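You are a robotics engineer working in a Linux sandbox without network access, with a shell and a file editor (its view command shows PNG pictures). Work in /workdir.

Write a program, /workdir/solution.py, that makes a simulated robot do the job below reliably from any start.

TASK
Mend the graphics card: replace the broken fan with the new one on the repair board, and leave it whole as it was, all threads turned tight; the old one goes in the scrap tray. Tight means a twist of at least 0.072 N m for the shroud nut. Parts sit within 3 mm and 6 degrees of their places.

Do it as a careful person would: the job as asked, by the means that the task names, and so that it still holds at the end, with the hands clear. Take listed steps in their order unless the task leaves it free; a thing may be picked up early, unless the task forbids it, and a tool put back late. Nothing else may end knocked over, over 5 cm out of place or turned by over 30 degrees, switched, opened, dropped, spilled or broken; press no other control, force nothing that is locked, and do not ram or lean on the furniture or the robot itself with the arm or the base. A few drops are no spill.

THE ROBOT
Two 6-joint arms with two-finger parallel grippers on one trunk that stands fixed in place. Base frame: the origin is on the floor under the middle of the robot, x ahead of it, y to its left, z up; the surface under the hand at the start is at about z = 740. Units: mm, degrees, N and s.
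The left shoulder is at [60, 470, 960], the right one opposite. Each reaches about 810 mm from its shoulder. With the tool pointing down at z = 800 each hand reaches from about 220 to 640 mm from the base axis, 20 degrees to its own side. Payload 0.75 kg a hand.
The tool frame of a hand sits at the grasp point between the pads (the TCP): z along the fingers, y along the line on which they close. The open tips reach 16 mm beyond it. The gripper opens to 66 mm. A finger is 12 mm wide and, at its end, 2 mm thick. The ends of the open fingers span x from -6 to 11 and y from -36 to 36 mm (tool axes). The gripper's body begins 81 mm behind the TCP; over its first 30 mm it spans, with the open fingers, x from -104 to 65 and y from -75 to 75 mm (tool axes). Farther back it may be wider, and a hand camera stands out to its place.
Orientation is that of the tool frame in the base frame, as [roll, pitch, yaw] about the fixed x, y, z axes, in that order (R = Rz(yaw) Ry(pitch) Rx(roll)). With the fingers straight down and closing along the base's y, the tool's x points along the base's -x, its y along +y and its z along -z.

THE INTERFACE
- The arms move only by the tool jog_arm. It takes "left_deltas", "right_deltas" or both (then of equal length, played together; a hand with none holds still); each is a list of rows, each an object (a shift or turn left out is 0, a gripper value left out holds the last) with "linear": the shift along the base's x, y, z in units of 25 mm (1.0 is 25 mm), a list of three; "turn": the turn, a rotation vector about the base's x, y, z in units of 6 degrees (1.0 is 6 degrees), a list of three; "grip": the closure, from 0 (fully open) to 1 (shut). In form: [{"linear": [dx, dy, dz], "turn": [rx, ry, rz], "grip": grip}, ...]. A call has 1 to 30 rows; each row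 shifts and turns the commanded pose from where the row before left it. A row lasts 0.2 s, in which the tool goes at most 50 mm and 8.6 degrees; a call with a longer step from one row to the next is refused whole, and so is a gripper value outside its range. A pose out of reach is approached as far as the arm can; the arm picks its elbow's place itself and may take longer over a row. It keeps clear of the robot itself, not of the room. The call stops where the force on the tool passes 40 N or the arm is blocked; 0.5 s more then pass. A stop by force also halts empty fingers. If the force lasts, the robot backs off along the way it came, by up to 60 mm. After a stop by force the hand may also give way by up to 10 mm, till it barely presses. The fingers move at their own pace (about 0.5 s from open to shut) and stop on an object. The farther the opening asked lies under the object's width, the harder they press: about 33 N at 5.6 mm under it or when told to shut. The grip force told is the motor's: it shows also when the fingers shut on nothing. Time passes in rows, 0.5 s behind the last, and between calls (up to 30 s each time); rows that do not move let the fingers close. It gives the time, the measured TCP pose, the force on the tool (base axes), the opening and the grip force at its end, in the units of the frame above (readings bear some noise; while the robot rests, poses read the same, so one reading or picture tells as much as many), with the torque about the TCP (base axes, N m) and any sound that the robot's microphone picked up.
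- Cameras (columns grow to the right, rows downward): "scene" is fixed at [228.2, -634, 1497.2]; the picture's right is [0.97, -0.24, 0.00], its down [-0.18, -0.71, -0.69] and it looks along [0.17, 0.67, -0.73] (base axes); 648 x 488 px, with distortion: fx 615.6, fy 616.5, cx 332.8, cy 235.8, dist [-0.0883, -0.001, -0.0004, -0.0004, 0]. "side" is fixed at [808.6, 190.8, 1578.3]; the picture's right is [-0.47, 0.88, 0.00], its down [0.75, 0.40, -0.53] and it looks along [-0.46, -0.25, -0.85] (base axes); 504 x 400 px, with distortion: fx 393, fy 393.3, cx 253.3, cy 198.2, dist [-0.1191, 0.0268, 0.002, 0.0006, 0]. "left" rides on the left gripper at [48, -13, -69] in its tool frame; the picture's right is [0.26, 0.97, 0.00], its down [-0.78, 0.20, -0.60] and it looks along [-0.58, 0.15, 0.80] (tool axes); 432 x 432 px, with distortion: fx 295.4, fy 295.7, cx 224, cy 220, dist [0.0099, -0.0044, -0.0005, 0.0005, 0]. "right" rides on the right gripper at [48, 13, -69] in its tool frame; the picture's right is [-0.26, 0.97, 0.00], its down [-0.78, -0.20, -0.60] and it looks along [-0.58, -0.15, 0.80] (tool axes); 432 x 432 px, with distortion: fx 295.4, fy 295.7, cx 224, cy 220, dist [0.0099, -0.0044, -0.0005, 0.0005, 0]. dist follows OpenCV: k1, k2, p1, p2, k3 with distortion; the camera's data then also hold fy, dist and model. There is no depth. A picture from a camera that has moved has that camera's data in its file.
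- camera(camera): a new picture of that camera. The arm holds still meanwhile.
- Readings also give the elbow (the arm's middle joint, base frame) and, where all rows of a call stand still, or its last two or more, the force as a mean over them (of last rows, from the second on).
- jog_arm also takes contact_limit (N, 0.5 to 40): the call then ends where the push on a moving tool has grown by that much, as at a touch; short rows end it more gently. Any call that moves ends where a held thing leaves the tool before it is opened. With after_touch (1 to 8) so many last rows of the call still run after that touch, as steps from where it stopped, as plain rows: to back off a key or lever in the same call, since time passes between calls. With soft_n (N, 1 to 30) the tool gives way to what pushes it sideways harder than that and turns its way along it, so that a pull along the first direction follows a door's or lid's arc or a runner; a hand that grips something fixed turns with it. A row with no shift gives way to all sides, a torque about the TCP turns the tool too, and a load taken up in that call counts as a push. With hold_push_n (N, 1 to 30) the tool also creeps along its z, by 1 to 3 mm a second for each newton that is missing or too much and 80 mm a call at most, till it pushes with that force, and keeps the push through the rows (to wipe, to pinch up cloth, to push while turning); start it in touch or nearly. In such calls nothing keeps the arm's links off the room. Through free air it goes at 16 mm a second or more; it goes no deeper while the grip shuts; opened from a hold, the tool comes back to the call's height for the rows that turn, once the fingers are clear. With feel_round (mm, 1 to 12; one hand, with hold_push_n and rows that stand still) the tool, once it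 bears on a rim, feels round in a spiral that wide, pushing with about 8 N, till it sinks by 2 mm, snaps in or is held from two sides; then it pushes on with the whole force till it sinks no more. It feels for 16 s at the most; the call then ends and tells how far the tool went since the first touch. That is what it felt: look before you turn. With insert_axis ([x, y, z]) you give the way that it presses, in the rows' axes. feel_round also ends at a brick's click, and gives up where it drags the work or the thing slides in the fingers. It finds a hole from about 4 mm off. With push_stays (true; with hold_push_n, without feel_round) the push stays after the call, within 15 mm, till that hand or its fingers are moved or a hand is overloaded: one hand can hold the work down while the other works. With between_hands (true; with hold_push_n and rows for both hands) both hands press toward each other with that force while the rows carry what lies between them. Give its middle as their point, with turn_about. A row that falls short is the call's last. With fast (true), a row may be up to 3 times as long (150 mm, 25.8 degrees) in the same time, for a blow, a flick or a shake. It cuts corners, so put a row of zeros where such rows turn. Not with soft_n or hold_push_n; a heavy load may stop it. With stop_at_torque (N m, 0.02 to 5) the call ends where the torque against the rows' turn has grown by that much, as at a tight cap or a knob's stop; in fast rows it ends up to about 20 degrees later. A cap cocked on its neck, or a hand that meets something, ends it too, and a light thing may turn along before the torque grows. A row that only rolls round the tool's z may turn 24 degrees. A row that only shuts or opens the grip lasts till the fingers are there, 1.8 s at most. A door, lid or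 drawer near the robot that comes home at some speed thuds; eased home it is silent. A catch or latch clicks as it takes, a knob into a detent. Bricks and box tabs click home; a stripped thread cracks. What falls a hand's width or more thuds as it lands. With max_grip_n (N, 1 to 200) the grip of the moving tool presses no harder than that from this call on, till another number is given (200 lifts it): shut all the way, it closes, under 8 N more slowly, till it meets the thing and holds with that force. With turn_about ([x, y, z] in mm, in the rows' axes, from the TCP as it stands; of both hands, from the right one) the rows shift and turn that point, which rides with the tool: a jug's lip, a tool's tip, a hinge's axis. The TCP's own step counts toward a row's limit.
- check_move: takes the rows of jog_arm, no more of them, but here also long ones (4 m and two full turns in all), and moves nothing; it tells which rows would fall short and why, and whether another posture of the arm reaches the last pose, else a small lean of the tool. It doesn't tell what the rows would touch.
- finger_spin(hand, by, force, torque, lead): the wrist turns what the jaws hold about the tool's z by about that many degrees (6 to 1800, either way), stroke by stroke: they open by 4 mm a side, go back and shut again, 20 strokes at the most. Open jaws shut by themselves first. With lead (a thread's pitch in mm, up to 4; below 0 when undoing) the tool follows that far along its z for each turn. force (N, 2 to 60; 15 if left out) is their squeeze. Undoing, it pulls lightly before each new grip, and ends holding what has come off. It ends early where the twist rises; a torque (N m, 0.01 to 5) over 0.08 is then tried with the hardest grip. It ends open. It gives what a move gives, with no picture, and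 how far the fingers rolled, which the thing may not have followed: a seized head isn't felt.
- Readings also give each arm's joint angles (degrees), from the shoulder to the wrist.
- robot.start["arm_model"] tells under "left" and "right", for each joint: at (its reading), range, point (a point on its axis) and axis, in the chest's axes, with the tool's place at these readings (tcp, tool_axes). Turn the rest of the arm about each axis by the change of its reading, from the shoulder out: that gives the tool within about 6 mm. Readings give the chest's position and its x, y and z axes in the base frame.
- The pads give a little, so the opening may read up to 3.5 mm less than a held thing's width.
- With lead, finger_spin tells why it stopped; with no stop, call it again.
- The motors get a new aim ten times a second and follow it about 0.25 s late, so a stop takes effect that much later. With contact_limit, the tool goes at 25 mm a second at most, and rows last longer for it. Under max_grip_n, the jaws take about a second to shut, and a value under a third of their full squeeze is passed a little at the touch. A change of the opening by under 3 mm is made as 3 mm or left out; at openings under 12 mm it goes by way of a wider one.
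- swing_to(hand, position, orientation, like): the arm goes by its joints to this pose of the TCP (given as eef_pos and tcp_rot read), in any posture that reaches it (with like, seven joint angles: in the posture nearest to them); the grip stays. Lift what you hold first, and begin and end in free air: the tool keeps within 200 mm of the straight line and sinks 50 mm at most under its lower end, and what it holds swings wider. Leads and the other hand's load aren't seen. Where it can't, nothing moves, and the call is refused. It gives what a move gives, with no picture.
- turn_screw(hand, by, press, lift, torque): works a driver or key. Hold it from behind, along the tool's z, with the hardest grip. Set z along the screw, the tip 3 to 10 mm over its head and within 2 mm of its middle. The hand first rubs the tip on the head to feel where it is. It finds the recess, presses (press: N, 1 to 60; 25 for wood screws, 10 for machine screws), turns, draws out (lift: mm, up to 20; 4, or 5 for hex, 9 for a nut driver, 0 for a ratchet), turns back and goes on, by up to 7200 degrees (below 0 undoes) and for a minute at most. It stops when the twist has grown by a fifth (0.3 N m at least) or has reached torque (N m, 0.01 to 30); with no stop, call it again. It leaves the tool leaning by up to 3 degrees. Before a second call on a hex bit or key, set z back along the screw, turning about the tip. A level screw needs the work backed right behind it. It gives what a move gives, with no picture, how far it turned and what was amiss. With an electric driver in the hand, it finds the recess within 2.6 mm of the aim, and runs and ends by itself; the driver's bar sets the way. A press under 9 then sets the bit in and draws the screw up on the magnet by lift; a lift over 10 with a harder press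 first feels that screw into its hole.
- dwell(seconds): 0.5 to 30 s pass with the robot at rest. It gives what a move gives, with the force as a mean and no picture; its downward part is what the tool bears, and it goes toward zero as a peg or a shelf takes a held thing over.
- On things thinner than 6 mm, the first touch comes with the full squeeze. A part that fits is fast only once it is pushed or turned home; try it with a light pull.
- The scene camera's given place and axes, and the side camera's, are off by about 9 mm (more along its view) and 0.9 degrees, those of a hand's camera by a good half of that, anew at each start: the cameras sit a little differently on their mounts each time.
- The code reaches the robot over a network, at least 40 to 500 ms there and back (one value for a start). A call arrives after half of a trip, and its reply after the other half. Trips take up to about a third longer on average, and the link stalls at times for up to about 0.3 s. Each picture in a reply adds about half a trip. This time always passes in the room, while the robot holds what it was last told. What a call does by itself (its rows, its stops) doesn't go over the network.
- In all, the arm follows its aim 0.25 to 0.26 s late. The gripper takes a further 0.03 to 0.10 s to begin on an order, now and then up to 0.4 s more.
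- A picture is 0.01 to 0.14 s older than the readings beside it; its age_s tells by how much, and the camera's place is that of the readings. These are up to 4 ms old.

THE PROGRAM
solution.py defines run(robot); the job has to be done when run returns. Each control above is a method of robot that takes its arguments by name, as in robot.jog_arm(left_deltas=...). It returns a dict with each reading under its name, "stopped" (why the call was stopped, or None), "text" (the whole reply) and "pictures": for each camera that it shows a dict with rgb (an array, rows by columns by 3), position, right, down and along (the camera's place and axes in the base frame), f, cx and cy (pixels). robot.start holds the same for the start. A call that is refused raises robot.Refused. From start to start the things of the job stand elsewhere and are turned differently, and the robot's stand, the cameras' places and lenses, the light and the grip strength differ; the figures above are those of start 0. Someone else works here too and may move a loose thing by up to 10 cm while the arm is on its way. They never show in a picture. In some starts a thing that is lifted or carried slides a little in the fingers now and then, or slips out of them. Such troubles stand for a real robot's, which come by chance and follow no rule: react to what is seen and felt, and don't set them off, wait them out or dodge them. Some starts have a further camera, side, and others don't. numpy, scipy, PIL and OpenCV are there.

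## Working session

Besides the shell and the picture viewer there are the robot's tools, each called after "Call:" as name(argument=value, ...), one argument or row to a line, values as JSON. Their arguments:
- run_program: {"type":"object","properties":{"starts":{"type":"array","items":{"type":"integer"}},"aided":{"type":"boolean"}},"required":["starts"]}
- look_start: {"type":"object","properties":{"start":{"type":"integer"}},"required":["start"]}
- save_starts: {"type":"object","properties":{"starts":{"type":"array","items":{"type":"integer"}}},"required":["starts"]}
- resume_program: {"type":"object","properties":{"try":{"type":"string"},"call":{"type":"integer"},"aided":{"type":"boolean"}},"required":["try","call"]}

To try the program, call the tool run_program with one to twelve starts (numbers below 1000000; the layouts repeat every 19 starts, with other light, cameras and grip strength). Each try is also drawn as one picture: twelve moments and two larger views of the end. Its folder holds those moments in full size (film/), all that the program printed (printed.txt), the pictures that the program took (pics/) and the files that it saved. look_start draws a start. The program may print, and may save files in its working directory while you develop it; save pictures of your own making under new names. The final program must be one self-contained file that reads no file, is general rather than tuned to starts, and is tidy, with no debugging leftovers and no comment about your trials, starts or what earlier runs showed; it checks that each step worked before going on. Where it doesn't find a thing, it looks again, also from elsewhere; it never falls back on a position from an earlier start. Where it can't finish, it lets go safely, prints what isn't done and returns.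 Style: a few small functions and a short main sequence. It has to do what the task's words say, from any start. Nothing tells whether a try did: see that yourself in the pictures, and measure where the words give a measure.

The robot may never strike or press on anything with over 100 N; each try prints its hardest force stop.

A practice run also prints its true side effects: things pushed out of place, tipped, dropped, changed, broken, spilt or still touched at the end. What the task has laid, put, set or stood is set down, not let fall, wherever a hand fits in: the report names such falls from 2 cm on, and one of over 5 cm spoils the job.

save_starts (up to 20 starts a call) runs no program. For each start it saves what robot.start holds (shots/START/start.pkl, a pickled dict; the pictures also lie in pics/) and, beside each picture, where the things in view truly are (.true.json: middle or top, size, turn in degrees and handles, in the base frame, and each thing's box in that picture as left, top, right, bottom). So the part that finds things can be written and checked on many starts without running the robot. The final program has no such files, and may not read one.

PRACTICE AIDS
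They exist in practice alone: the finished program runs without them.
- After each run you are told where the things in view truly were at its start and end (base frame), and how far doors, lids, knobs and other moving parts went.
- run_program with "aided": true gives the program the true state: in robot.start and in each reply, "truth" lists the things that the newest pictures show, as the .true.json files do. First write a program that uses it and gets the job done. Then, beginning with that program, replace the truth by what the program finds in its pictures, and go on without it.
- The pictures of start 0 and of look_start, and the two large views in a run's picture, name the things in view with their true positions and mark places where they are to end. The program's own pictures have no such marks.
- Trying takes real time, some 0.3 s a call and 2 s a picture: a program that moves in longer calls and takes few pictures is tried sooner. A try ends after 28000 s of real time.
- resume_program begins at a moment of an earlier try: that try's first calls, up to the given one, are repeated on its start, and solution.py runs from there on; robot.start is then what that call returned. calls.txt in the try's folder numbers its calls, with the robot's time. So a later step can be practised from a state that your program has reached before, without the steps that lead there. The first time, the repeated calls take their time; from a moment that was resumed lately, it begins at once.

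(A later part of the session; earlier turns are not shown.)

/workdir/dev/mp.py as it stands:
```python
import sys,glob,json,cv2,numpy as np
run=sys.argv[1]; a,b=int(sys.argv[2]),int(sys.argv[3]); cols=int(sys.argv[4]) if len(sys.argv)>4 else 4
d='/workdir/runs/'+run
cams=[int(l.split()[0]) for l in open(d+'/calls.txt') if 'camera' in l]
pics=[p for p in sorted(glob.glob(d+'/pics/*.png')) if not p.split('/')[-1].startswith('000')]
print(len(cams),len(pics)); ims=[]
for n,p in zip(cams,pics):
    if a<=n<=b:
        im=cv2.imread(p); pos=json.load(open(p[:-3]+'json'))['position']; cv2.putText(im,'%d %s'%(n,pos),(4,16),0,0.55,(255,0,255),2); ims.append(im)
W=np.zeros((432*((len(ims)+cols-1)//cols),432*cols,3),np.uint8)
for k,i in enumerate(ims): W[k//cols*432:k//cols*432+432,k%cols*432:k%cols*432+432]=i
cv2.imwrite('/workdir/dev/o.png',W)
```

Call:
run_program(
  starts=[257,258,259,260,261,262,263,264,265,266,267,268],
  aided=true,
)

```text
start 257: the program ran to its end; ended at 1119 s after 636 calls; force stops 0; side effects: none; picture: runs/047_start257/film.png
truly, at the start (base frame, mm): fan shroud middle [393.0, 22.0, 783.0], turned -90.0 degrees; fan middle [453.0, 255.0, 754.0], turned -89.0 degrees; fan middle [393.0, -9.0, 780.0], turned -90.0 degrees; shroud nut middle [393.0, 91.0, 799.0], turned -90.0 degrees; shroud nut middle [393.0, -47.0, 799.0], turned -90.0 degrees; broken fan middle [393.0, 53.0, 780.0], turned -90.0 degrees; scrap tray top [453.0, -213.0, 752.0], turned -90.0 degrees; scrap tray middle [453.0, -213.0, 760.0], turned -90.0 degrees; graphics card middle [389.0, 23.0, 777.0], turned -90.0 degrees; repair board middle [413.0, 22.0, 752.0], turned -90.0 degrees; graphics card leaflet middle [739.0, -71.0, 873.0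], turned -90.0 degrees
truly, at the end (base frame, mm): fan shroud middle [393.0, 22.0, 783.0], turned -91.0 degrees; fan middle [393.0, 53.0, 780.0], turned -90.0 degrees; fan middle [392.0, -9.0, 780.0], turned -90.0 degrees; shroud nut middle [393.0, 91.0, 799.0], turned -176.0 degrees; shroud nut middle [393.0, -47.0, 799.0], turned -117.0 degrees; broken fan middle [456.0, -211.0, 758.0], turned -90.0 degrees; scrap tray top [453.0, -213.0, 752.0], turned -90.0 degrees; scrap tray middle [453.0, -213.0, 760.0], turned -90.0 degrees; graphics card middle [389.0, 23.0, 777.0], turned -90.0 degrees; repair board middle [413.0, 22.0, 752.0], turned -90.0 degrees; graphics card leaflet middle [739.0, -71.0, 873.0], turned -90.0 degrees
DROPPED new fan at [ 60.83 233.18   9.45] [(452, 256, 754, -90, 0), (393, -8, 780, -90, 0)] # 319
dropped # 319

start 258: the program ran to its end; ended at 1140 s after 731 calls; force stops 0; side effects: none; picture: runs/047_start258/film.png
truly, at the start (base frame, mm): fan shroud middle [293.0, -28.0, 783.0], turned -90.0 degrees; fan middle [336.0, 174.0, 754.0], turned -84.0 degrees; fan middle [293.0, -59.0, 780.0], turned -90.0 degrees; shroud nut middle [293.0, 41.0, 799.0], turned -90.0 degrees; shroud nut middle [293.0, -97.0, 799.0], turned -90.0 degrees; broken fan middle [293.0, 3.0, 780.0], turned -90.0 degrees; scrap tray top [353.0, -263.0, 752.0], turned -90.0 degrees; scrap tray middle [353.0, -263.0, 760.0], turned -90.0 degrees; graphics card middle [289.0, -27.0, 777.0], turned -90.0 degrees; repair board middle [313.0, -28.0, 752.0], turned -90.0 degrees; graphics card leaflet middle [613.0, -99.0, 873.0], turned -85.0 degrees
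truly, at the end (base frame, mm): fan shroud middle [292.0, -27.0, 783.0], turned -90.0 degrees; fan middle [292.0, 4.0, 780.0], turned -90.0 degrees; fan middle [292.0, -58.0, 780.0], turned -90.0 degrees; shroud nut middle [293.0, 41.0, 799.0], turned 165.0 degrees; shroud nut middle [293.0, -97.0, 799.0], turned -117.0 degrees; broken fan middle [354.0, -261.0, 758.0], turned -90.0 degrees; scrap tray top [353.0, -263.0, 752.0], turned -90.0 degrees; scrap tray middle [353.0, -263.0, 760.0], turned -90.0 degrees; graphics card middle [289.0, -27.0, 777.0], turned -90.0 degrees; repair board middle [313.0, -28.0, 752.0], turned -90.0 degrees; graphics card leaflet middle [613.0, -99.0, 873.0], turned -85.0 degrees
DROPPED left nut at [18.96 68.78 61.7 ] [(311, 41, 799, -170, 0), (293, -97, 799, -90, 0)] # 131
dropped # 131
DROPPED broken fan at [-0.04 28.08 62.2 ] [(293, 1, 786, -90, 0)] # 322
dropped # 322
DROPPED left nut at [27.36 65.16 60.95] [(319, 39, 799, -169, 1), (367, -99, 758, -107, 0)] # 456
dropped # 456
the right nut is not tight # 702

start 259: the program ran to its end; ended at 1543 s after 832 calls; force stops 0; side effects: none; picture: runs/047_start259/film.png
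truly, at the start (base frame, mm): fan shroud middle [393.0, -28.0, 783.0], turned -90.0 degrees; fan middle [330.0, 203.0, 754.0], turned 46.0 degrees; fan middle [393.0, -59.0, 780.0], turned -90.0 degrees; shroud nut middle [393.0, 41.0, 799.0], turned -90.0 degrees; shroud nut middle [393.0, -97.0, 799.0], turned -90.0 degrees; broken fan middle [393.0, 3.0, 780.0], turned -90.0 degrees; scrap tray top [453.0, -263.0, 752.0], turned -90.0 degrees; graphics card middle [389.0, -27.0, 777.0], turned -90.0 degrees; scrap tray middle [453.0, -263.0, 760.0], turned -90.0 degrees; repair board middle [413.0, -28.0, 752.0], turned -90.0 degrees; graphics card leaflet middle [725.0, 27.0, 873.0], turned -86.0 degrees
truly, at the end (base frame, mm): fan shroud middle [393.0, -27.0, 783.0], turned -90.0 degrees; fan middle [392.0, 3.0, 780.0], turned 90.0 degrees; fan middle [393.0, -59.0, 780.0], turned -90.0 degrees; shroud nut middle [393.0, 41.0, 799.0], turned 11.0 degrees; shroud nut middle [393.0, -97.0, 799.0], turned -109.0 degrees; broken fan middle [453.0, -262.0, 758.0], turned -90.0 degrees; scrap tray top [453.0, -263.0, 752.0], turned -90.0 degrees; scrap tray middle [453.0, -263.0, 760.0], turned -90.0 degrees; graphics card middle [389.0, -27.0, 777.0], turned -90.0 degrees; repair board middle [413.0, -28.0, 752.0], turned -90.0 degrees; yellow plug middle [562.0, -727.0, 745.0], turned -90.0 degrees; graphics card leaflet middle [725.0, 27.0, 873.0], turned -86.0 degrees
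DROPPED right nut at [   0.68 -125.88   23.42] [(392, 98, 758, 172, 0), (394, -154, 758, -107, 0)] # 245
dropped # 245
DROPPED shroud at [ 92.12 -71.47  10.29] [(486, -99, 754, -90, 0)] # 281
dropped # 281
the fingers took the broken fan too high, or too near what lies under it # 312
DROPPED broken fan at [ 1.61 35.59 53.81] [(396, 8, 786, -90, 0)] # 334
dropped # 334
DROPPED new fan at [-58.75 229.14  25.74] [(333, 201, 754, 46, 0), (394, -59, 780, -90, 0)] # 395
dropped # 395
DROPPED left nut at [ -2.19 119.13  33.97] [(406, 96, 756, 105, 90), (394, -154, 758, -107, 0)] # 506
dropped # 506
the toppled nut is not where it was # 519

start 260: the program ran to its end; ended at 1149 s after 682 calls; force stops 0; side effects: none; picture: runs/047_start260/film.png
truly, at the start (base frame, mm): fan shroud middle [393.0, -78.0, 783.0], turned -90.0 degrees; fan middle [460.0, 139.0, 754.0], turned 105.0 degrees; fan middle [393.0, -109.0, 780.0], turned -90.0 degrees; shroud nut middle [393.0, -9.0, 799.0], turned -90.0 degrees; shroud nut middle [393.0, -147.0, 799.0], turned -90.0 degrees; broken fan middle [393.0, -47.0, 780.0], turned -90.0 degrees; scrap tray top [453.0, -313.0, 752.0], turned -90.0 degrees; graphics card middle [389.0, -77.0, 777.0], turned -90.0 degrees; repair board middle [413.0, -78.0, 752.0], turned -90.0 degrees; scrap tray middle [453.0, -313.0, 760.0], turned -90.0 degrees
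truly, at the end (base frame, mm): fan shroud middle [393.0, -79.0, 783.0], turned -90.0 degrees; fan middle [393.0, -48.0, 780.0], turned 90.0 degrees; fan middle [393.0, -110.0, 780.0], turned -90.0 degrees; shroud nut middle [393.0, -10.0, 799.0], turned -110.0 degrees; shroud nut middle [393.0, -148.0, 799.0], turned -112.0 degrees; broken fan middle [453.0, -312.0, 758.0], turned -90.0 degrees; scrap tray top [453.0, -313.0, 752.0], turned -90.0 degrees; scrap tray middle [453.0, -313.0, 760.0], turned -90.0 degrees; graphics card middle [389.0, -78.0, 777.0], turned -90.0 degrees; repair board middle [413.0, -78.0, 752.0], turned -90.0 degrees; yellow plug middle [562.0, -777.0, 745.0], turned -90.0 degrees
the left nut is not where it was # 140
DROPPED right nut at [  -1.95 -104.02   46.64] [(474, -59, 758, -106, 0), (391, -183, 758, -97, 0)] # 233
dropped # 233
DROPPED new fan at [ 1.37 32.45 34.32] [(394, -45, 786, 90, 0), (393, -110, 780, -90, 0)] # 325
dropped # 325
DROPPED shroud at [-0.69 -0.34 41.43] [(393, -78, 783, -90, 0)] # 405
dropped # 405
DROPPED right nut at [ -0.61 -68.87  51.14] [(393, -9, 799, -110, 0), (393, -147, 803, -98, 0)] # 591
dropped # 591

start 261: the program ran to its end; ended at 1128 s after 755 calls; force stops 0; side effects: none; picture: runs/047_start261/film.png
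truly, at the start (base frame, mm): fan shroud middle [393.0, 22.0, 783.0], turned -90.0 degrees; fan middle [312.0, 219.0, 754.0], turned -142.0 degrees; fan middle [393.0, -9.0, 780.0], turned -90.0 degrees; shroud nut middle [393.0, 91.0, 799.0], turned -90.0 degrees; shroud nut middle [393.0, -47.0, 799.0], turned -90.0 degrees; broken fan middle [393.0, 53.0, 780.0], turned -90.0 degrees; scrap tray top [453.0, -213.0, 752.0], turned -90.0 degrees; graphics card middle [389.0, 23.0, 777.0], turned -90.0 degrees; scrap tray middle [453.0, -213.0, 760.0], turned -90.0 degrees; repair board middle [413.0, 22.0, 752.0], turned -90.0 degrees; graphics card leaflet middle [711.0, 21.0, 873.0], turned -87.0 degrees
truly, at the end (base frame, mm): fan shroud middle [391.0, 22.0, 783.0], turned -90.0 degrees; fan middle [392.0, 54.0, 780.0], turned 180.0 degrees; fan middle [392.0, -8.0, 780.0], turned -90.0 degrees; shroud nut middle [393.0, 92.0, 799.0], turned 174.0 degrees; shroud nut middle [377.0, -90.0, 756.0], turned -131.0 degrees; broken fan middle [458.0, -210.0, 758.0], turned -90.0 degrees; scrap tray top [453.0, -212.0, 752.0], turned -90.0 degrees; scrap tray middle [453.0, -212.0, 760.0], turned -90.0 degrees; graphics card middle [388.0, 24.0, 777.0], turned -90.0 degrees; repair board middle [413.0, 23.0, 752.0], turned -90.0 degrees
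DROPPED left nut at [ -0.58 125.11  27.39] [(393, 148, 758, -177, 0), (393, -47, 799, -90, 0)] # 140
dropped # 140
DROPPED new fan at [-1.15 31.07 62.14] [(393, 53, 780, -180, 0), (393, -9, 780, -90, 0)] # 335
dropped # 335
DROPPED shroud at [73.65 53.76 45.37] [(465, 75, 754, -90, 0)] # 363
dropped # 363
the shroud is not seated # 414
the right nut does not find its thread # 662
DROPPED right nut at [  -0.24 -117.3    37.27] [(393, 91, 799, 174, 0), (377, -90, 756, -131, 90)] # 671
dropped # 671
the toppled nut is not where it was # 686
the left arm was held up # 709
the left arm was held up # 733
the toppled nut is not where it was # 751
not done: fasten right nut # 751

start 262: the program ran to its end; ended at 865 s after 484 calls; force stops 0; side effects: none; picture: runs/047_start262/film.png
truly, at the start (base frame, mm): fan shroud middle [343.0, 22.0, 783.0], turned -90.0 degrees; fan middle [379.0, 263.0, 754.0], turned -80.0 degrees; fan middle [343.0, -9.0, 780.0], turned -90.0 degrees; shroud nut middle [343.0, 91.0, 799.0], turned -90.0 degrees; shroud nut middle [343.0, -47.0, 799.0], turned -90.0 degrees; broken fan middle [343.0, 53.0, 780.0], turned -90.0 degrees; scrap tray top [403.0, -213.0, 752.0], turned -90.0 degrees; scrap tray middle [403.0, -213.0, 760.0], turned -90.0 degrees; graphics card middle [339.0, 23.0, 777.0], turned -90.0 degrees; repair board middle [363.0, 22.0, 752.0], turned -90.0 degrees; graphics card leaflet middle [651.0, 148.0, 873.0], turned -85.0 degrees
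truly, at the end (base frame, mm): fan shroud middle [439.0, 39.0, 754.0], turned -90.0 degrees; fan middle [383.0, 147.0, 754.0], turned -81.0 degrees; fan middle [343.0, -9.0, 780.0], turned -90.0 degrees; shroud nut middle [328.0, 151.0, 756.0], turned -88.0 degrees; shroud nut middle [343.0, -103.0, 758.0], turned -106.0 degrees; broken fan middle [404.0, -210.0, 758.0], turned -89.0 degrees; scrap tray top [403.0, -213.0, 752.0], turned -90.0 degrees; scrap tray middle [403.0, -213.0, 760.0], turned -90.0 degrees; graphics card middle [339.0, 23.0, 777.0], turned -90.0 degrees; repair board middle [363.0, 22.0, 752.0], turned -90.0 degrees
DROPPED broken fan at [ 8.96 -5.32 62.87] [(348, 38, 786, -92, 15)] # 283
dropped # 283
the new fan is not where it was # 364
DROPPED new fan at [ 35.81 125.23  54.37] [(379, 147, 754, -81, 0), (343, -9, 780, -90, 0)] # 393
dropped # 393
the left arm was held up # 410
the left arm was held up # 415
the left arm was held up # 420
the left arm was held up # 425
not done: install new fan # 425
the left arm was held up # 430
the left arm was held up # 435
the left arm was held up # 440
the left arm was held up # 445
the left arm was held up # 450
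the left arm was held up # 455
not done: install shroud # 455
not done: fasten left nut # 455
not done: fasten right nut # 455
the left arm was held up # 459
the left arm was held up # 464
the left arm was held up # 469
the left arm was held up # 474
the left arm was held up # 479
the left arm was held up # 484

start 263: the program ran to its end; ended at 934 s after 628 calls; force stops 0; side effects: none; picture: runs/047_start263/film.png
truly, at the start (base frame, mm): fan shroud middle [393.0, -28.0, 783.0], turned -90.0 degrees; fan middle [324.0, 187.0, 754.0], turned -175.0 degrees; fan middle [393.0, -59.0, 780.0], turned -90.0 degrees; shroud nut middle [393.0, 41.0, 799.0], turned -90.0 degrees; shroud nut middle [393.0, -97.0, 799.0], turned -90.0 degrees; broken fan middle [393.0, 3.0, 780.0], turned -90.0 degrees; scrap tray top [453.0, -263.0, 752.0], turned -90.0 degrees; graphics card middle [389.0, -27.0, 777.0], turned -90.0 degrees; repair board middle [413.0, -28.0, 752.0], turned -90.0 degrees; scrap tray middle [453.0, -263.0, 760.0], turned -90.0 degrees; graphics card leaflet middle [717.0, -14.0, 873.0], turned -87.0 degrees
truly, at the end (base frame, mm): fan shroud middle [393.0, -28.0, 783.0], turned -90.0 degrees; fan middle [393.0, 4.0, 780.0], turned 180.0 degrees; fan middle [393.0, -58.0, 780.0], turned -90.0 degrees; shroud nut middle [393.0, 42.0, 799.0], turned -175.0 degrees; shroud nut middle [397.0, -53.0, 796.0], turned 95.0 degrees; broken fan middle [453.0, -262.0, 758.0], turned -90.0 degrees; scrap tray top [453.0, -263.0, 752.0], turned -90.0 degrees; scrap tray middle [453.0, -263.0, 760.0], turned -90.0 degrees; graphics card middle [389.0, -26.0, 777.0], turned -90.0 degrees; repair board middle [413.0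, -28.0, 752.0], turned -90.0 degrees; yellow plug middle [563.0, -727.0, 745.0], turned -90.0 degrees
DROPPED left nut at [  1.82 119.7   36.75] [(394, 93, 758, -172, 0), (393, -97, 799, -90, 0)] # 140
dropped # 140
DROPPED right nut at [   0.72 -119.25   36.4 ] [(394, 93, 758, -172, 0), (394, -149, 758, -108, 0)] # 235
dropped # 235
DROPPED new fan at [-2.62 32.92 57.09] [(391, 6, 786, -180, 0), (394, -59, 780, -90, 0)] # 328
dropped # 328
DROPPED right nut at [  0.78 -65.65  64.81] [(393, 42, 799, -175, 0), (397, -53, 796, 95, 180)] # 559
dropped # 559
the toppled nut is not where it was # 572
the toppled nut is not where it was # 585
the toppled nut is not where it was # 598
the toppled nut is not where it was # 611
the toppled nut is not where it was # 624
not done: fasten right nut # 624

start 264: the program ran to its end; ended at 1662 s after 820 calls; force stops 0; side effects: none; picture: runs/047_start264/film.png
truly, at the start (base frame, mm): fan shroud middle [343.0, 22.0, 783.0], turned -90.0 degrees; fan middle [297.0, 249.0, 754.0], turned 96.0 degrees; fan middle [343.0, -9.0, 780.0], turned -90.0 degrees; shroud nut middle [343.0, 91.0, 799.0], turned -90.0 degrees; shroud nut middle [343.0, -47.0, 799.0], turned -90.0 degrees; broken fan middle [343.0, 53.0, 780.0], turned -90.0 degrees; scrap tray top [403.0, -213.0, 752.0], turned -90.0 degrees; scrap tray middle [403.0, -213.0, 760.0], turned -90.0 degrees; graphics card middle [339.0, 23.0, 777.0], turned -90.0 degrees; repair board middle [363.0, 22.0, 752.0], turned -90.0 degrees; graphics card leaflet middle [650.0, -80.0, 873.0], turned -87.0 degrees
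truly, at the end (base frame, mm): fan shroud middle [344.0, 22.0, 783.0], turned -90.0 degrees; fan middle [344.0, 52.0, 780.0], turned 90.0 degrees; fan middle [344.0, -9.0, 780.0], turned -90.0 degrees; shroud nut middle [343.0, 122.0, 758.0], turned -169.0 degrees; shroud nut middle [343.0, -47.0, 799.0], turned -157.0 degrees; broken fan middle [403.0, -213.0, 758.0], turned -90.0 degrees; scrap tray top [403.0, -213.0, 752.0], turned -90.0 degrees; scrap tray middle [403.0, -213.0, 760.0], turned -90.0 degrees; graphics card middle [339.0, 23.0, 777.0], turned -90.0 degrees; graphics card leaflet middle [659.0, -80.0, 873.0], turned -87.0 degrees; repair board middle [363.0, 22.0, 752.0], turned -90.0 degrees; yellow plug middle [513.0, -677.0, 745.0], turned -90.0 degrees
DROPPED broken fan at [ 0.27 30.66 26.68] [(344, 52, 780, -90, 0)] # 290
dropped # 290
the fingers took the broken fan too high, or too near what lies under it # 319
DROPPED new fan at [-32.26 170.17  35.79] [(311, 193, 754, 95, 0), (344, -9, 780, -90, 0)] # 378
dropped # 378
DROPPED shroud at [-1.26 -0.71 68.35] [(344, 22, 783, -90, 0)] # 444
dropped # 444
DROPPED left nut at [  0.44 100.11  56.47] [(343, 122, 758, -169, 0), (342, -102, 758, -108, 0)] # 471
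dropped # 471
the left nut is nowhere to be seen # 515
the left nut is nowhere to be seen # 562
the left nut is nowhere to be seen # 604
the left nut is not where it was # 646
the left nut is nowhere to be seen # 688
not done: fasten left nut # 688
the right nut is not where it was # 698

start 265: the program ran to its end; ended at 1411 s after 856 calls; force stops 0; side effects: none; picture: runs/047_start265/film.png
truly, at the start (base frame, mm): fan shroud middle [393.0, 72.0, 783.0], turned -90.0 degrees; fan middle [398.0, 269.0, 754.0], turned -97.0 degrees; fan middle [393.0, 41.0, 780.0], turned -90.0 degrees; shroud nut middle [393.0, 141.0, 799.0], turned -90.0 degrees; shroud nut middle [393.0, 3.0, 799.0], turned -90.0 degrees; broken fan middle [393.0, 103.0, 780.0], turned -90.0 degrees; scrap tray top [453.0, -163.0, 752.0], turned -90.0 degrees; scrap tray middle [453.0, -163.0, 760.0], turned -90.0 degrees; graphics card middle [389.0, 73.0, 777.0], turned -90.0 degrees; repair board middle [413.0, 72.0, 752.0], turned -90.0 degrees; graphics card leaflet middle [697.0, 120.0, 873.0], turned -86.0 degrees
truly, at the end (base frame, mm): fan shroud middle [392.0, 72.0, 783.0], turned -91.0 degrees; fan middle [392.0, 102.0, 780.0], turned -90.0 degrees; fan middle [392.0, 41.0, 780.0], turned -90.0 degrees; shroud nut middle [393.0, 141.0, 799.0], turned 20.0 degrees; shroud nut middle [393.0, 3.0, 799.0], turned 175.0 degrees; broken fan middle [455.0, -159.0, 758.0], turned -90.0 degrees; scrap tray top [453.0, -163.0, 752.0], turned -90.0 degrees; scrap tray middle [453.0, -163.0, 760.0], turned -90.0 degrees; graphics card middle [389.0, 73.0, 777.0], turned -90.0 degrees; repair board middle [413.0, 72.0, 752.0], turned -90.0 degrees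; graphics card leaflet middle [697.0, 120.0, 873.0], turned -86.0 degrees
DROPPED left nut at [-0.58 69.99 57.45] [(382, 181, 756, -162, 90), (393, 3, 799, -90, 0)] # 124
dropped # 124
DROPPED shroud at [ 1.6  -0.76 39.1 ] [(393, 72, 783, -90, 0)] # 296
dropped # 296
DROPPED broken fan at [-73.14 -45.79  37.26] [(320, 27, 754, -90, 0)] # 383
dropped # 383
the broken fan is not where it was # 396
DROPPED new fan at [  6.3  191.59  34.51] [(399, 264, 754, -96, 0), (392, 41, 780, -90, 0)] # 453
dropped # 453
DROPPED left nut at [ 4.72 68.57 53.31] [(399, 143, 806, 104, 13), (470, 56, 758, -168, 0)] # 558
dropped # 558

start 266: the program ran to its end; ended at 1068 s after 654 calls; force stops 0; side effects: none; picture: runs/047_start266/film.png
truly, at the start (base frame, mm): fan shroud middle [443.0, -28.0, 783.0], turned -90.0 degrees; fan middle [350.0, 172.0, 754.0], turned 0.0 degrees; fan middle [443.0, -59.0, 780.0], turned -90.0 degrees; shroud nut middle [443.0, 41.0, 799.0], turned -90.0 degrees; shroud nut middle [443.0, -97.0, 799.0], turned -90.0 degrees; broken fan middle [443.0, 3.0, 780.0], turned -90.0 degrees; scrap tray top [503.0, -263.0, 752.0], turned -90.0 degrees; graphics card middle [439.0, -27.0, 777.0], turned -90.0 degrees; scrap tray middle [503.0, -263.0, 760.0], turned -90.0 degrees; repair board middle [463.0, -28.0, 752.0], turned -90.0 degrees
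truly, at the end (base frame, mm): fan shroud middle [444.0, -27.0, 783.0], turned -90.0 degrees; fan middle [443.0, 3.0, 780.0], turned 0.0 degrees; fan middle [443.0, -58.0, 780.0], turned -90.0 degrees; shroud nut middle [443.0, 41.0, 799.0], turned 163.0 degrees; shroud nut middle [443.0, -97.0, 799.0], turned -98.0 degrees; broken fan middle [505.0, -262.0, 758.0], turned -90.0 degrees; scrap tray top [503.0, -263.0, 752.0], turned -90.0 degrees; scrap tray middle [503.0, -263.0, 760.0], turned -90.0 degrees; graphics card middle [439.0, -27.0, 777.0], turned -90.0 degrees; repair board middle [463.0, -28.0, 752.0], turned -90.0 degrees; graphics card leaflet middle [744.0, 26.0, 873.0], turned -86.0 degrees; yellow plug middle [612.0, -727.0, 745.0], turned -90.0 degrees
DROPPED left nut at [ -1.6  126.16  13.29] [(442, 99, 758, 180, 0), (443, -151, 758, -90, 0)] # 411
dropped # 411

start 267: the program ran to its end; ended at 1184 s after 772 calls; force stops 0; side effects: none; picture: runs/047_start267/film.png
truly, at the start (base frame, mm): fan shroud middle [393.0, -28.0, 783.0], turned -90.0 degrees; fan middle [314.0, 160.0, 754.0], turned 169.0 degrees; fan middle [393.0, -59.0, 780.0], turned -90.0 degrees; shroud nut middle [393.0, 41.0, 799.0], turned -90.0 degrees; shroud nut middle [393.0, -97.0, 799.0], turned -90.0 degrees; broken fan middle [393.0, 3.0, 780.0], turned -90.0 degrees; scrap tray top [453.0, -263.0, 752.0], turned -90.0 degrees; graphics card middle [389.0, -27.0, 777.0], turned -90.0 degrees; scrap tray middle [453.0, -263.0, 760.0], turned -90.0 degrees; repair board middle [413.0, -28.0, 752.0], turned -90.0 degrees; graphics card leaflet middle [756.0, 48.0, 873.0], turned -90.0 degrees
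truly, at the end (base frame, mm): fan shroud middle [394.0, -28.0, 783.0], turned -90.0 degrees; fan middle [393.0, 2.0, 780.0], turned 180.0 degrees; fan middle [393.0, -60.0, 780.0], turned -90.0 degrees; shroud nut middle [393.0, 40.0, 799.0], turned 176.0 degrees; shroud nut middle [393.0, -98.0, 799.0], turned -120.0 degrees; broken fan middle [452.0, -263.0, 758.0], turned -90.0 degrees; scrap tray top [453.0, -263.0, 752.0], turned -90.0 degrees; scrap tray middle [453.0, -263.0, 760.0], turned -90.0 degrees; graphics card middle [389.0, -28.0, 777.0], turned -90.0 degrees; repair board middle [413.0, -28.0, 752.0], turned -90.0 degrees; yellow plug middle [562.0, -727.0, 745.0], turned -90.0 degrees
DROPPED shroud at [ 1.36  1.69 32.97] [(394, -27, 783, -90, 0)] # 255
dropped # 255
the new fan is not where it was # 327
DROPPED new fan at [-1.47 33.37 62.28] [(391, 6, 786, -180, 0), (393, -59, 780, -90, 0)] # 355
dropped # 355
the right nut is not tight # 674
the right nut is not tight # 700
the right nut is not tight # 723
the right nut is not tight # 746

start 268: the program ran to its end; ended at 1123 s after 437 calls; force stops 0; side effects: none; picture: runs/047_start268/film.png
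truly, at the start (base frame, mm): fan shroud middle [343.0, -128.0, 783.0], turned -90.0 degrees; fan middle [296.0, 137.0, 754.0], turned -26.0 degrees; fan middle [343.0, -159.0, 780.0], turned -90.0 degrees; shroud nut middle [343.0, -59.0, 799.0], turned -90.0 degrees; shroud nut middle [343.0, -197.0, 799.0], turned -90.0 degrees; broken fan middle [343.0, -97.0, 780.0], turned -90.0 degrees; scrap tray top [403.0, -363.0, 752.0], turned -90.0 degrees; scrap tray middle [403.0, -363.0, 760.0], turned -90.0 degrees; graphics card middle [339.0, -127.0, 777.0], turned -90.0 degrees; repair board middle [363.0, -128.0, 752.0], turned -90.0 degrees; graphics card leaflet middle [658.0, -157.0, 873.0], turned -86.0 degrees
truly, at the end (base frame, mm): fan shroud middle [440.0, -129.0, 754.0], turned -90.0 degrees; fan middle [296.0, 137.0, 754.0], turned -26.0 degrees; fan middle [343.0, -159.0, 780.0], turned -90.0 degrees; shroud nut middle [344.0, -2.0, 758.0], turned -109.0 degrees; shroud nut middle [343.0, -255.0, 758.0], turned -102.0 degrees; broken fan middle [386.0, -191.0, 772.0], turned -89.0 degrees; scrap tray top [403.0, -363.0, 752.0], turned -90.0 degrees; scrap tray middle [403.0, -363.0, 760.0], turned -90.0 degrees; graphics card middle [339.0, -127.0, 777.0], turned -90.0 degrees; repair board middle [363.0, -128.0, 752.0], turned -90.0 degrees; yellow plug middle [512.0, -827.0, 745.0], turned -90.0 degrees; graphics card leaflet middle [658.0, -157.0, 873.0], turned -86.0 degrees
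DROPPED broken fan at [ 19.4  -59.13  65.56] [(386, -191, 772, -89, 53)] # 289
dropped # 289
the broken fan is nowhere to be seen # 317
the broken fan is nowhere to be seen # 346
the broken fan is nowhere to be seen # 375
the broken fan is nowhere to be seen # 404
the broken fan is nowhere to be seen # 433
not done: scrap broken fan # 433
not done: install new fan # 436
not done: install shroud # 436
not done: fasten left nut # 436
not done: fasten right nut # 436
```

```bash
cd /workdir && awk '/STEP 9/,0' runs/047_start267/log.txt | grep -E "rolled|tight|stopped|go |HELD|locate" | cut -c1-200 | sed -n 5,70p; echo; awk '/STEP 9/,0' runs/047_start258/log.txt | grep -E "rolled|tight|stopped|go |HELD" | cut -c1-200
```

```text
  locate right # 575 True 70 1.00 1 jump [ 0.08  0.27  0.43  0.04 -0.04 -0.07]
  locate right # 577 True 65 0.98 1 jump [-0.05 -0.49 -0.48 -0.08  0.04 -0.03]
  locate right # 582 True 65 0.98 1 jump [-0.09 -0.05  0.38 -0.01 -0.   -0.02]
  locate right # 585 True 63 0.95 1 jump [-0.21  0.15 -0.51 -0.08  0.05  0.06]
  locate right # 593 True 61 0.95 1 jump [ 0.52  0.28  0.26  0.03 -0.04 -0.01]
  locate right # 597 True 101 0.96 1 jump [-0.15  0.19  0.04  0.04  0.02  0.05]
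  locate right # 602 True 107 0.95 1 jump [-0.12  0.21  0.11  0.04  0.   -0.02]
  locate right # 604 True 91 0.91 1 jump [ 0.3  -0.32 -0.15 -0.04  0.02 -0.03]
rolled right # 614 tool [ -0.62 -69.04  65.92] roll 132.7 w 14.6 z 815.5 F [3.9, 2.9, 6.0] 0.02 [(393, 41, 799, 176, 0), (393, -97, 803, -39, 0)]
rolled right # 621 tool [ -0.96 -67.76  66.07] roll 132.7 w 14.3 z 815.7 F [-4.0, -4.0, -0.6] -0.04 [(393, 41, 799, 176, 0), (393, -97, 802, 24, 0)]
rolled right # 631 tool [ -0.81 -68.73  64.75] roll 132.7 w 14.3 z 814.4 F [-3.3, -3.7, 0.6] -0.07 [(393, 41, 799, 176, 0), (393, -97, 802, 87, 0)]
rolled right # 638 tool [ -0.37 -67.06  64.99] roll 132.8 w 14.3 z 814.6 F [0.8, 1.3, 1.9] -0.03 [(393, 41, 799, 176, 0), (394, -97, 801, 147, 0)]
rolled right # 645 tool [ -0.62 -68.61  63.66] roll 132.6 w 14.6 z 813.3 F [1.0, 0.6, 2.7] -0.04 [(393, 41, 799, 176, 0), (393, -97, 801, -152, 0)]
rolled right # 653 tool [ -0.15 -67.54  62.85] roll 132.3 w 14.6 z 812.5 F [0.6, 1.5, 2.1] 0.03 [(393, 41, 799, 176, 0), (394, -97, 800, -92, 0)]
rolled right # 660 tool [  0.11 -68.79  62.  ] roll 132.4 w 14.6 z 811.6 F [3.6, 3.7, 6.3] 0.08 [(394, 41, 799, 176, 0), (394, -97, 799, -30, 0)]
  # 667 jog_arm {'stop_at_torque': 0.08000000000000002} ['stopped in row 9 (right hand): the torque grew by the amount asked; the commanded pose is now the measured one']
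rolled right # 667 tool [ -1.39 -67.66  61.95] roll -87.3 w 14.6 z 811.7 F [1.2, 1.4, -0.4] -0.04 [(394, 41, 799, 176, 0), (393, -97, 799, -112, 0)]
rolled right # 670 tool [ -1.95 -66.07  62.28] roll -58.6 w 14.6 z 812.1 F [4.5, 5.1, -0.1] 0.1 [(393, 41, 799, 176, 0), (393, -97, 799, -117, 0)]
the right nut is not tight # 674
  locate right # 682 True 108 0.94 1 jump [ 0.29 -0.12  0.22  0.02 -0.05  0.26]
  locate right # 686 True 93 0.94 1 jump [ 0.02 -0.1  -0.12 -0.    0.02 -0.  ]
  # 693 jog_arm {'stop_at_torque': 0.08000000000000002} ['stopped in row 4 (right hand): the torque grew by the amount asked; the commanded pose is now the measured one']
rolled right # 693 tool [ -1.69 -69.23  67.02] roll -139.9 w 14.3 z 816.5 F [1.9, 1.2, -0.1] 0.01 [(393, 41, 799, 176, 0), (393, -97, 799, -117, 0)]
rolled right # 696 tool [ -3.43 -68.19  66.88] roll -111.6 w 14.6 z 816.4 F [-3.0, -3.3, 2.0] 0.12 [(393, 40, 799, 176, 0), (393, -98, 799, -118, 0)]
the right nut is not tight # 700
  locate right # 707 True 100 0.94 1 jump [-0.26  0.24 -0.14 -0.    0.02  0.03]
  locate right # 709 True 92 0.93 1 jump [ 0.46 -0.03  0.05 -0.03  0.02 -0.01]
  # 716 jog_arm {'stop_at_torque': 0.08000000000000002} ['stopped in row 4 (right hand): the torque grew by the amount asked; the commanded pose is now the measured one']
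rolled right # 716 tool [ -0.62 -68.89  66.8 ] roll -140.4 w 14.6 z 816.4 F [1.8, 0.9, -0.2] 0.02 [(393, 40, 799, 176, 0), (393, -98, 799, -118, 0)]
rolled right # 719 tool [ -1.62 -68.22  66.9 ] roll -111.4 w 14.3 z 816.5 F [1.3, 1.5, 0.6] 0.13 [(393, 40, 799, 176, 0), (393, -98, 799, -118, 0)]
the right nut is not tight # 723
  locate right # 729 True 109 0.95 1 jump [-0.34  0.08  0.21  0.03  0.02 -0.06]
  locate right # 731 True 89 0.92 1 jump [-0.08  0.09 -0.08 -0.04 -0.01  0.  ]
  # 739 jog_arm {'stop_at_torque': 0.08000000000000002} ['stopped in row 11 (right hand): the torque grew by the amount asked; the commanded pose is now the measured one']
rolled right # 739 tool [ -1.89 -67.07  65.78] roll -79.0 w 14.6 z 815.2 F [-0.2, 1.7, -0.6] -0.06 [(393, 40, 799, 176, 0), (393, -98, 799, -119, 0)]
rolled right # 742 tool [ -1.25 -66.66  65.94] roll -50.5 w 14.6 z 815.4 F [2.6, 2.4, 2.4] 0.13 [(393, 40, 799, 176, 0), (393, -98, 799, -119, 0)]
the right nut is not tight # 746
  locate right # 752 True 105 0.95 1 jump [ 1.56  0.53  0.97  0.16 -0.23 -0.02]
  locate right # 756 True 91 0.92 1 jump [-1.18 -0.72 -0.93 -0.14  0.1  -0.16]
  # 764 jog_arm {'stop_at_torque': 0.08000000000000002} ['stopped in row 5 (right hand): the torque grew by the amount asked; the commanded pose is now the measured one']
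rolled right # 764 tool [ -1.56 -68.96  68.37] roll -132.6 w 14.6 z 817.8 F [0.1, -0.3, -0.3] -0.04 [(393, 40, 799, 176, 0), (393, -98, 799, -119, 0)]
rolled right # 767 tool [ -1.71 -68.26  68.33] roll -104.5 w 14.6 z 817.8 F [3.2, 3.6, 5.5] 0.16 [(393, 40, 799, 176, 0), (393, -98, 799, -120, 0)]

rolled right # 639 tool [  1.13 -70.3   65.9 ] roll 133.1 w 14.5 z 812.7 F [2.0, 4.2, 3.1] -0.09 [(293, 41, 799, 165, 0), (293, -97, 803, -42, 0)]
rolled right # 647 tool [  1.25 -70.41  65.49] roll 132.8 w 14.5 z 812.3 F [0.4, 1.0, 6.5] 0.05 [(293, 41, 799, 165, 0), (293, -97, 802, 23, 0)]
rolled right # 654 tool [  0.56 -69.62  64.3 ] roll 133.1 w 14.5 z 811.1 F [-0.8, 0.2, 0.1] 0.01 [(293, 41, 799, 165, 0), (293, -97, 802, 89, 0)]
rolled right # 661 tool [  0.82 -70.27  64.54] roll 132.6 w 14.5 z 811.3 F [2.0, 2.3, -0.4] 0.11 [(293, 41, 799, 165, 0), (292, -97, 801, 152, 0)]
rolled right # 672 tool [  0.68 -70.26  63.96] roll 133.0 w 14.5 z 810.8 F [3.1, 4.8, 2.5] -0.02 [(293, 41, 799, 165, 0), (293, -97, 801, -145, 0)]
rolled right # 679 tool [  0.67 -69.95  63.18] roll 132.6 w 14.5 z 810.0 F [0.2, -1.3, -0.8] 0.06 [(292, 41, 799, 165, 0), (292, -97, 800, -82, 0)]
rolled right # 687 tool [  0.58 -69.54  63.49] roll 132.7 w 14.5 z 810.3 F [-1.2, -1.9, -0.5] 0.03 [(293, 41, 799, 166, 0), (293, -97, 799, -22, 0)]
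  # 695 jog_arm {'stop_at_torque': 0.08000000000000002} ['stopped in row 9 (right hand): the torque grew by the amount asked; the commanded pose is now the measured one']
rolled right # 695 tool [  1.5  -70.25  62.18] roll -82.9 w 14.5 z 808.9 F [0.7, 0.1, 3.4] -0.02 [(293, 41, 799, 165, 0), (293, -97, 799, -107, 0)]
rolled right # 698 tool [  0.03 -68.63  62.39] roll -54.0 w 14.2 z 809.1 F [-0.4, -0.3, 0.1] 0.11 [(293, 41, 799, 165, 0), (292, -97, 799, -117, 0)]
the right nut is not tight # 702
  # 723 jog_arm {'stop_at_torque': 0.08000000000000002} ['stopped in row 3 (right hand): the torque grew by the amount asked; the commanded pose is now the measured one']
rolled right # 723 tool [  0.02 -70.61  67.82] roll -161.4 w 14.5 z 814.7 F [-0.4, 1.6, 1.9] -0.03 [(293, 41, 799, 166, 0), (293, -97, 799, -117, 0)]
  # 726 jog_arm {'stop_at_torque': 0.1} ['stopped in row 4 (right hand): the torque grew by the amount asked; the commanded pose is now the measured one']
rolled right # 726 tool [ -0.28 -70.22  67.82] roll -156.9 w 14.5 z 814.7 F [-0.1, -0.4, 0.0] -0.06 [(293, 41, 799, 165, 0), (293, -97, 799, -117, 0)]
```

```bash
cd /workdir && awk '/DROPPED new fan/,/# 430/' runs/047_start262/log.txt | cut -c1-260; python3 dev/mp.py 047_start262 393 430 4
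```

```text
DROPPED new fan at [ 35.81 125.23  54.37] [(379, 147, 754, -81, 0), (343, -9, 780, -90, 0)] # 393
  HELD [ 33.37 114.8   81.95] (4, 25)
dropped # 393
  refit new fan # 399 0.87 by [-0.17 -1.51 -0.36 -0.   -0.43 -0.85] at [ 38.09 125.48  -0.36] [(379, 147, 754, -81, 0), (343, -9, 780, -90, 0)]
  refit new fan # 399 0.47 by [-2.72 -4.01 -1.04 -0.49 -0.1  -0.75] at [ 35.02 130.58  24.96] [(379, 147, 754, -81, 0), (343, -9, 780, -90, 0)]
  refit new fan # 401 0.89 by [-1.41 -0.22  1.43  0.07  0.38 -0.22] at [ 36.73 125.04   1.06] [(379, 147, 754, -81, 0), (343, -9, 780, -90, 0)]
  choose new fan 16 ('left', 0, 0, 0, 'cramped', np.int64(3))
  choose new fan 32 ('left', 0, 0, 0, 'cramped', np.int64(3))
  locate left # 404 True 92 0.68 1 jump [-0.35  0.85  0.47 -0.06 -0.01  0.07]
  refit new fan # 404 0.92 by [-0.99  1.23 -0.46  0.04  0.04  0.1 ] at [ 35.56 126.1    0.6 ] [(379, 147, 754, -81, 0), (343, -9, 780, -90, 0)]
  locate left # 406 True 102 0.76 1 jump [-0.02 -0.7  -0.24  0.1   0.03 -0.08]
  refit new fan # 406 0.92 by [ 0.01 -1.09 -0.81  0.03  0.14 -0.04] at [ 35.74 125.03  -0.22] [(379, 147, 754, -81, 0), (343, -9, 780, -90, 0)]
  HELD [ 36.31 121.73  18.78] (1, 5) [ -9.92   9.96 -13.49] [-5.16  5.66 -5.59] [-4.38  4.86 -6.05] [-4.95  2.48 -6.11]
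the left arm was held up # 410
  # 411 jog_arm {} ["left hand out of reach, approached as far as the arm can: row 1 (row 1: the arm can't take that pose from this posture; short by 0.0 mm and 5.0 degrees)"]
  HELD [ 47.01 125.43  95.  ] (5, 10) [21.79 -8.72 22.07] [22.61 -9.23 27.75] [ 18.11 -12.33  26.77] [ 13.35 -13.19  22.7 ]
the left arm was held up # 415
  HELD [ 33.76 138.52  95.  ] (5, 10) [21.09 -7.73 21.64] [22.41 -9.32 25.18] [ 17.23 -12.39  25.66] [ 14.63 -12.2   21.98]
the left arm was held up # 420
  HELD [ 19.23 150.72  95.  ] (5, 10) [20.81 -8.32 22.1 ] [21.63 -9.51 25.14] [ 17.02 -10.9   22.6 ] [ 13.75 -12.47  21.1 ]
the left arm was held up # 425
not done: install new fan # 425
STEP 7 recover # 425 t 771.9 cpu 124
  HELD [  5.38 163.29  95.  ] (5, 10) [20.7  -8.03 21.24] [20.82 -8.43 23.8 ] [ 16.47 -10.77  22.66] [ 12.96 -11.27  20.25]
the left arm was held up # 430
88 88
```

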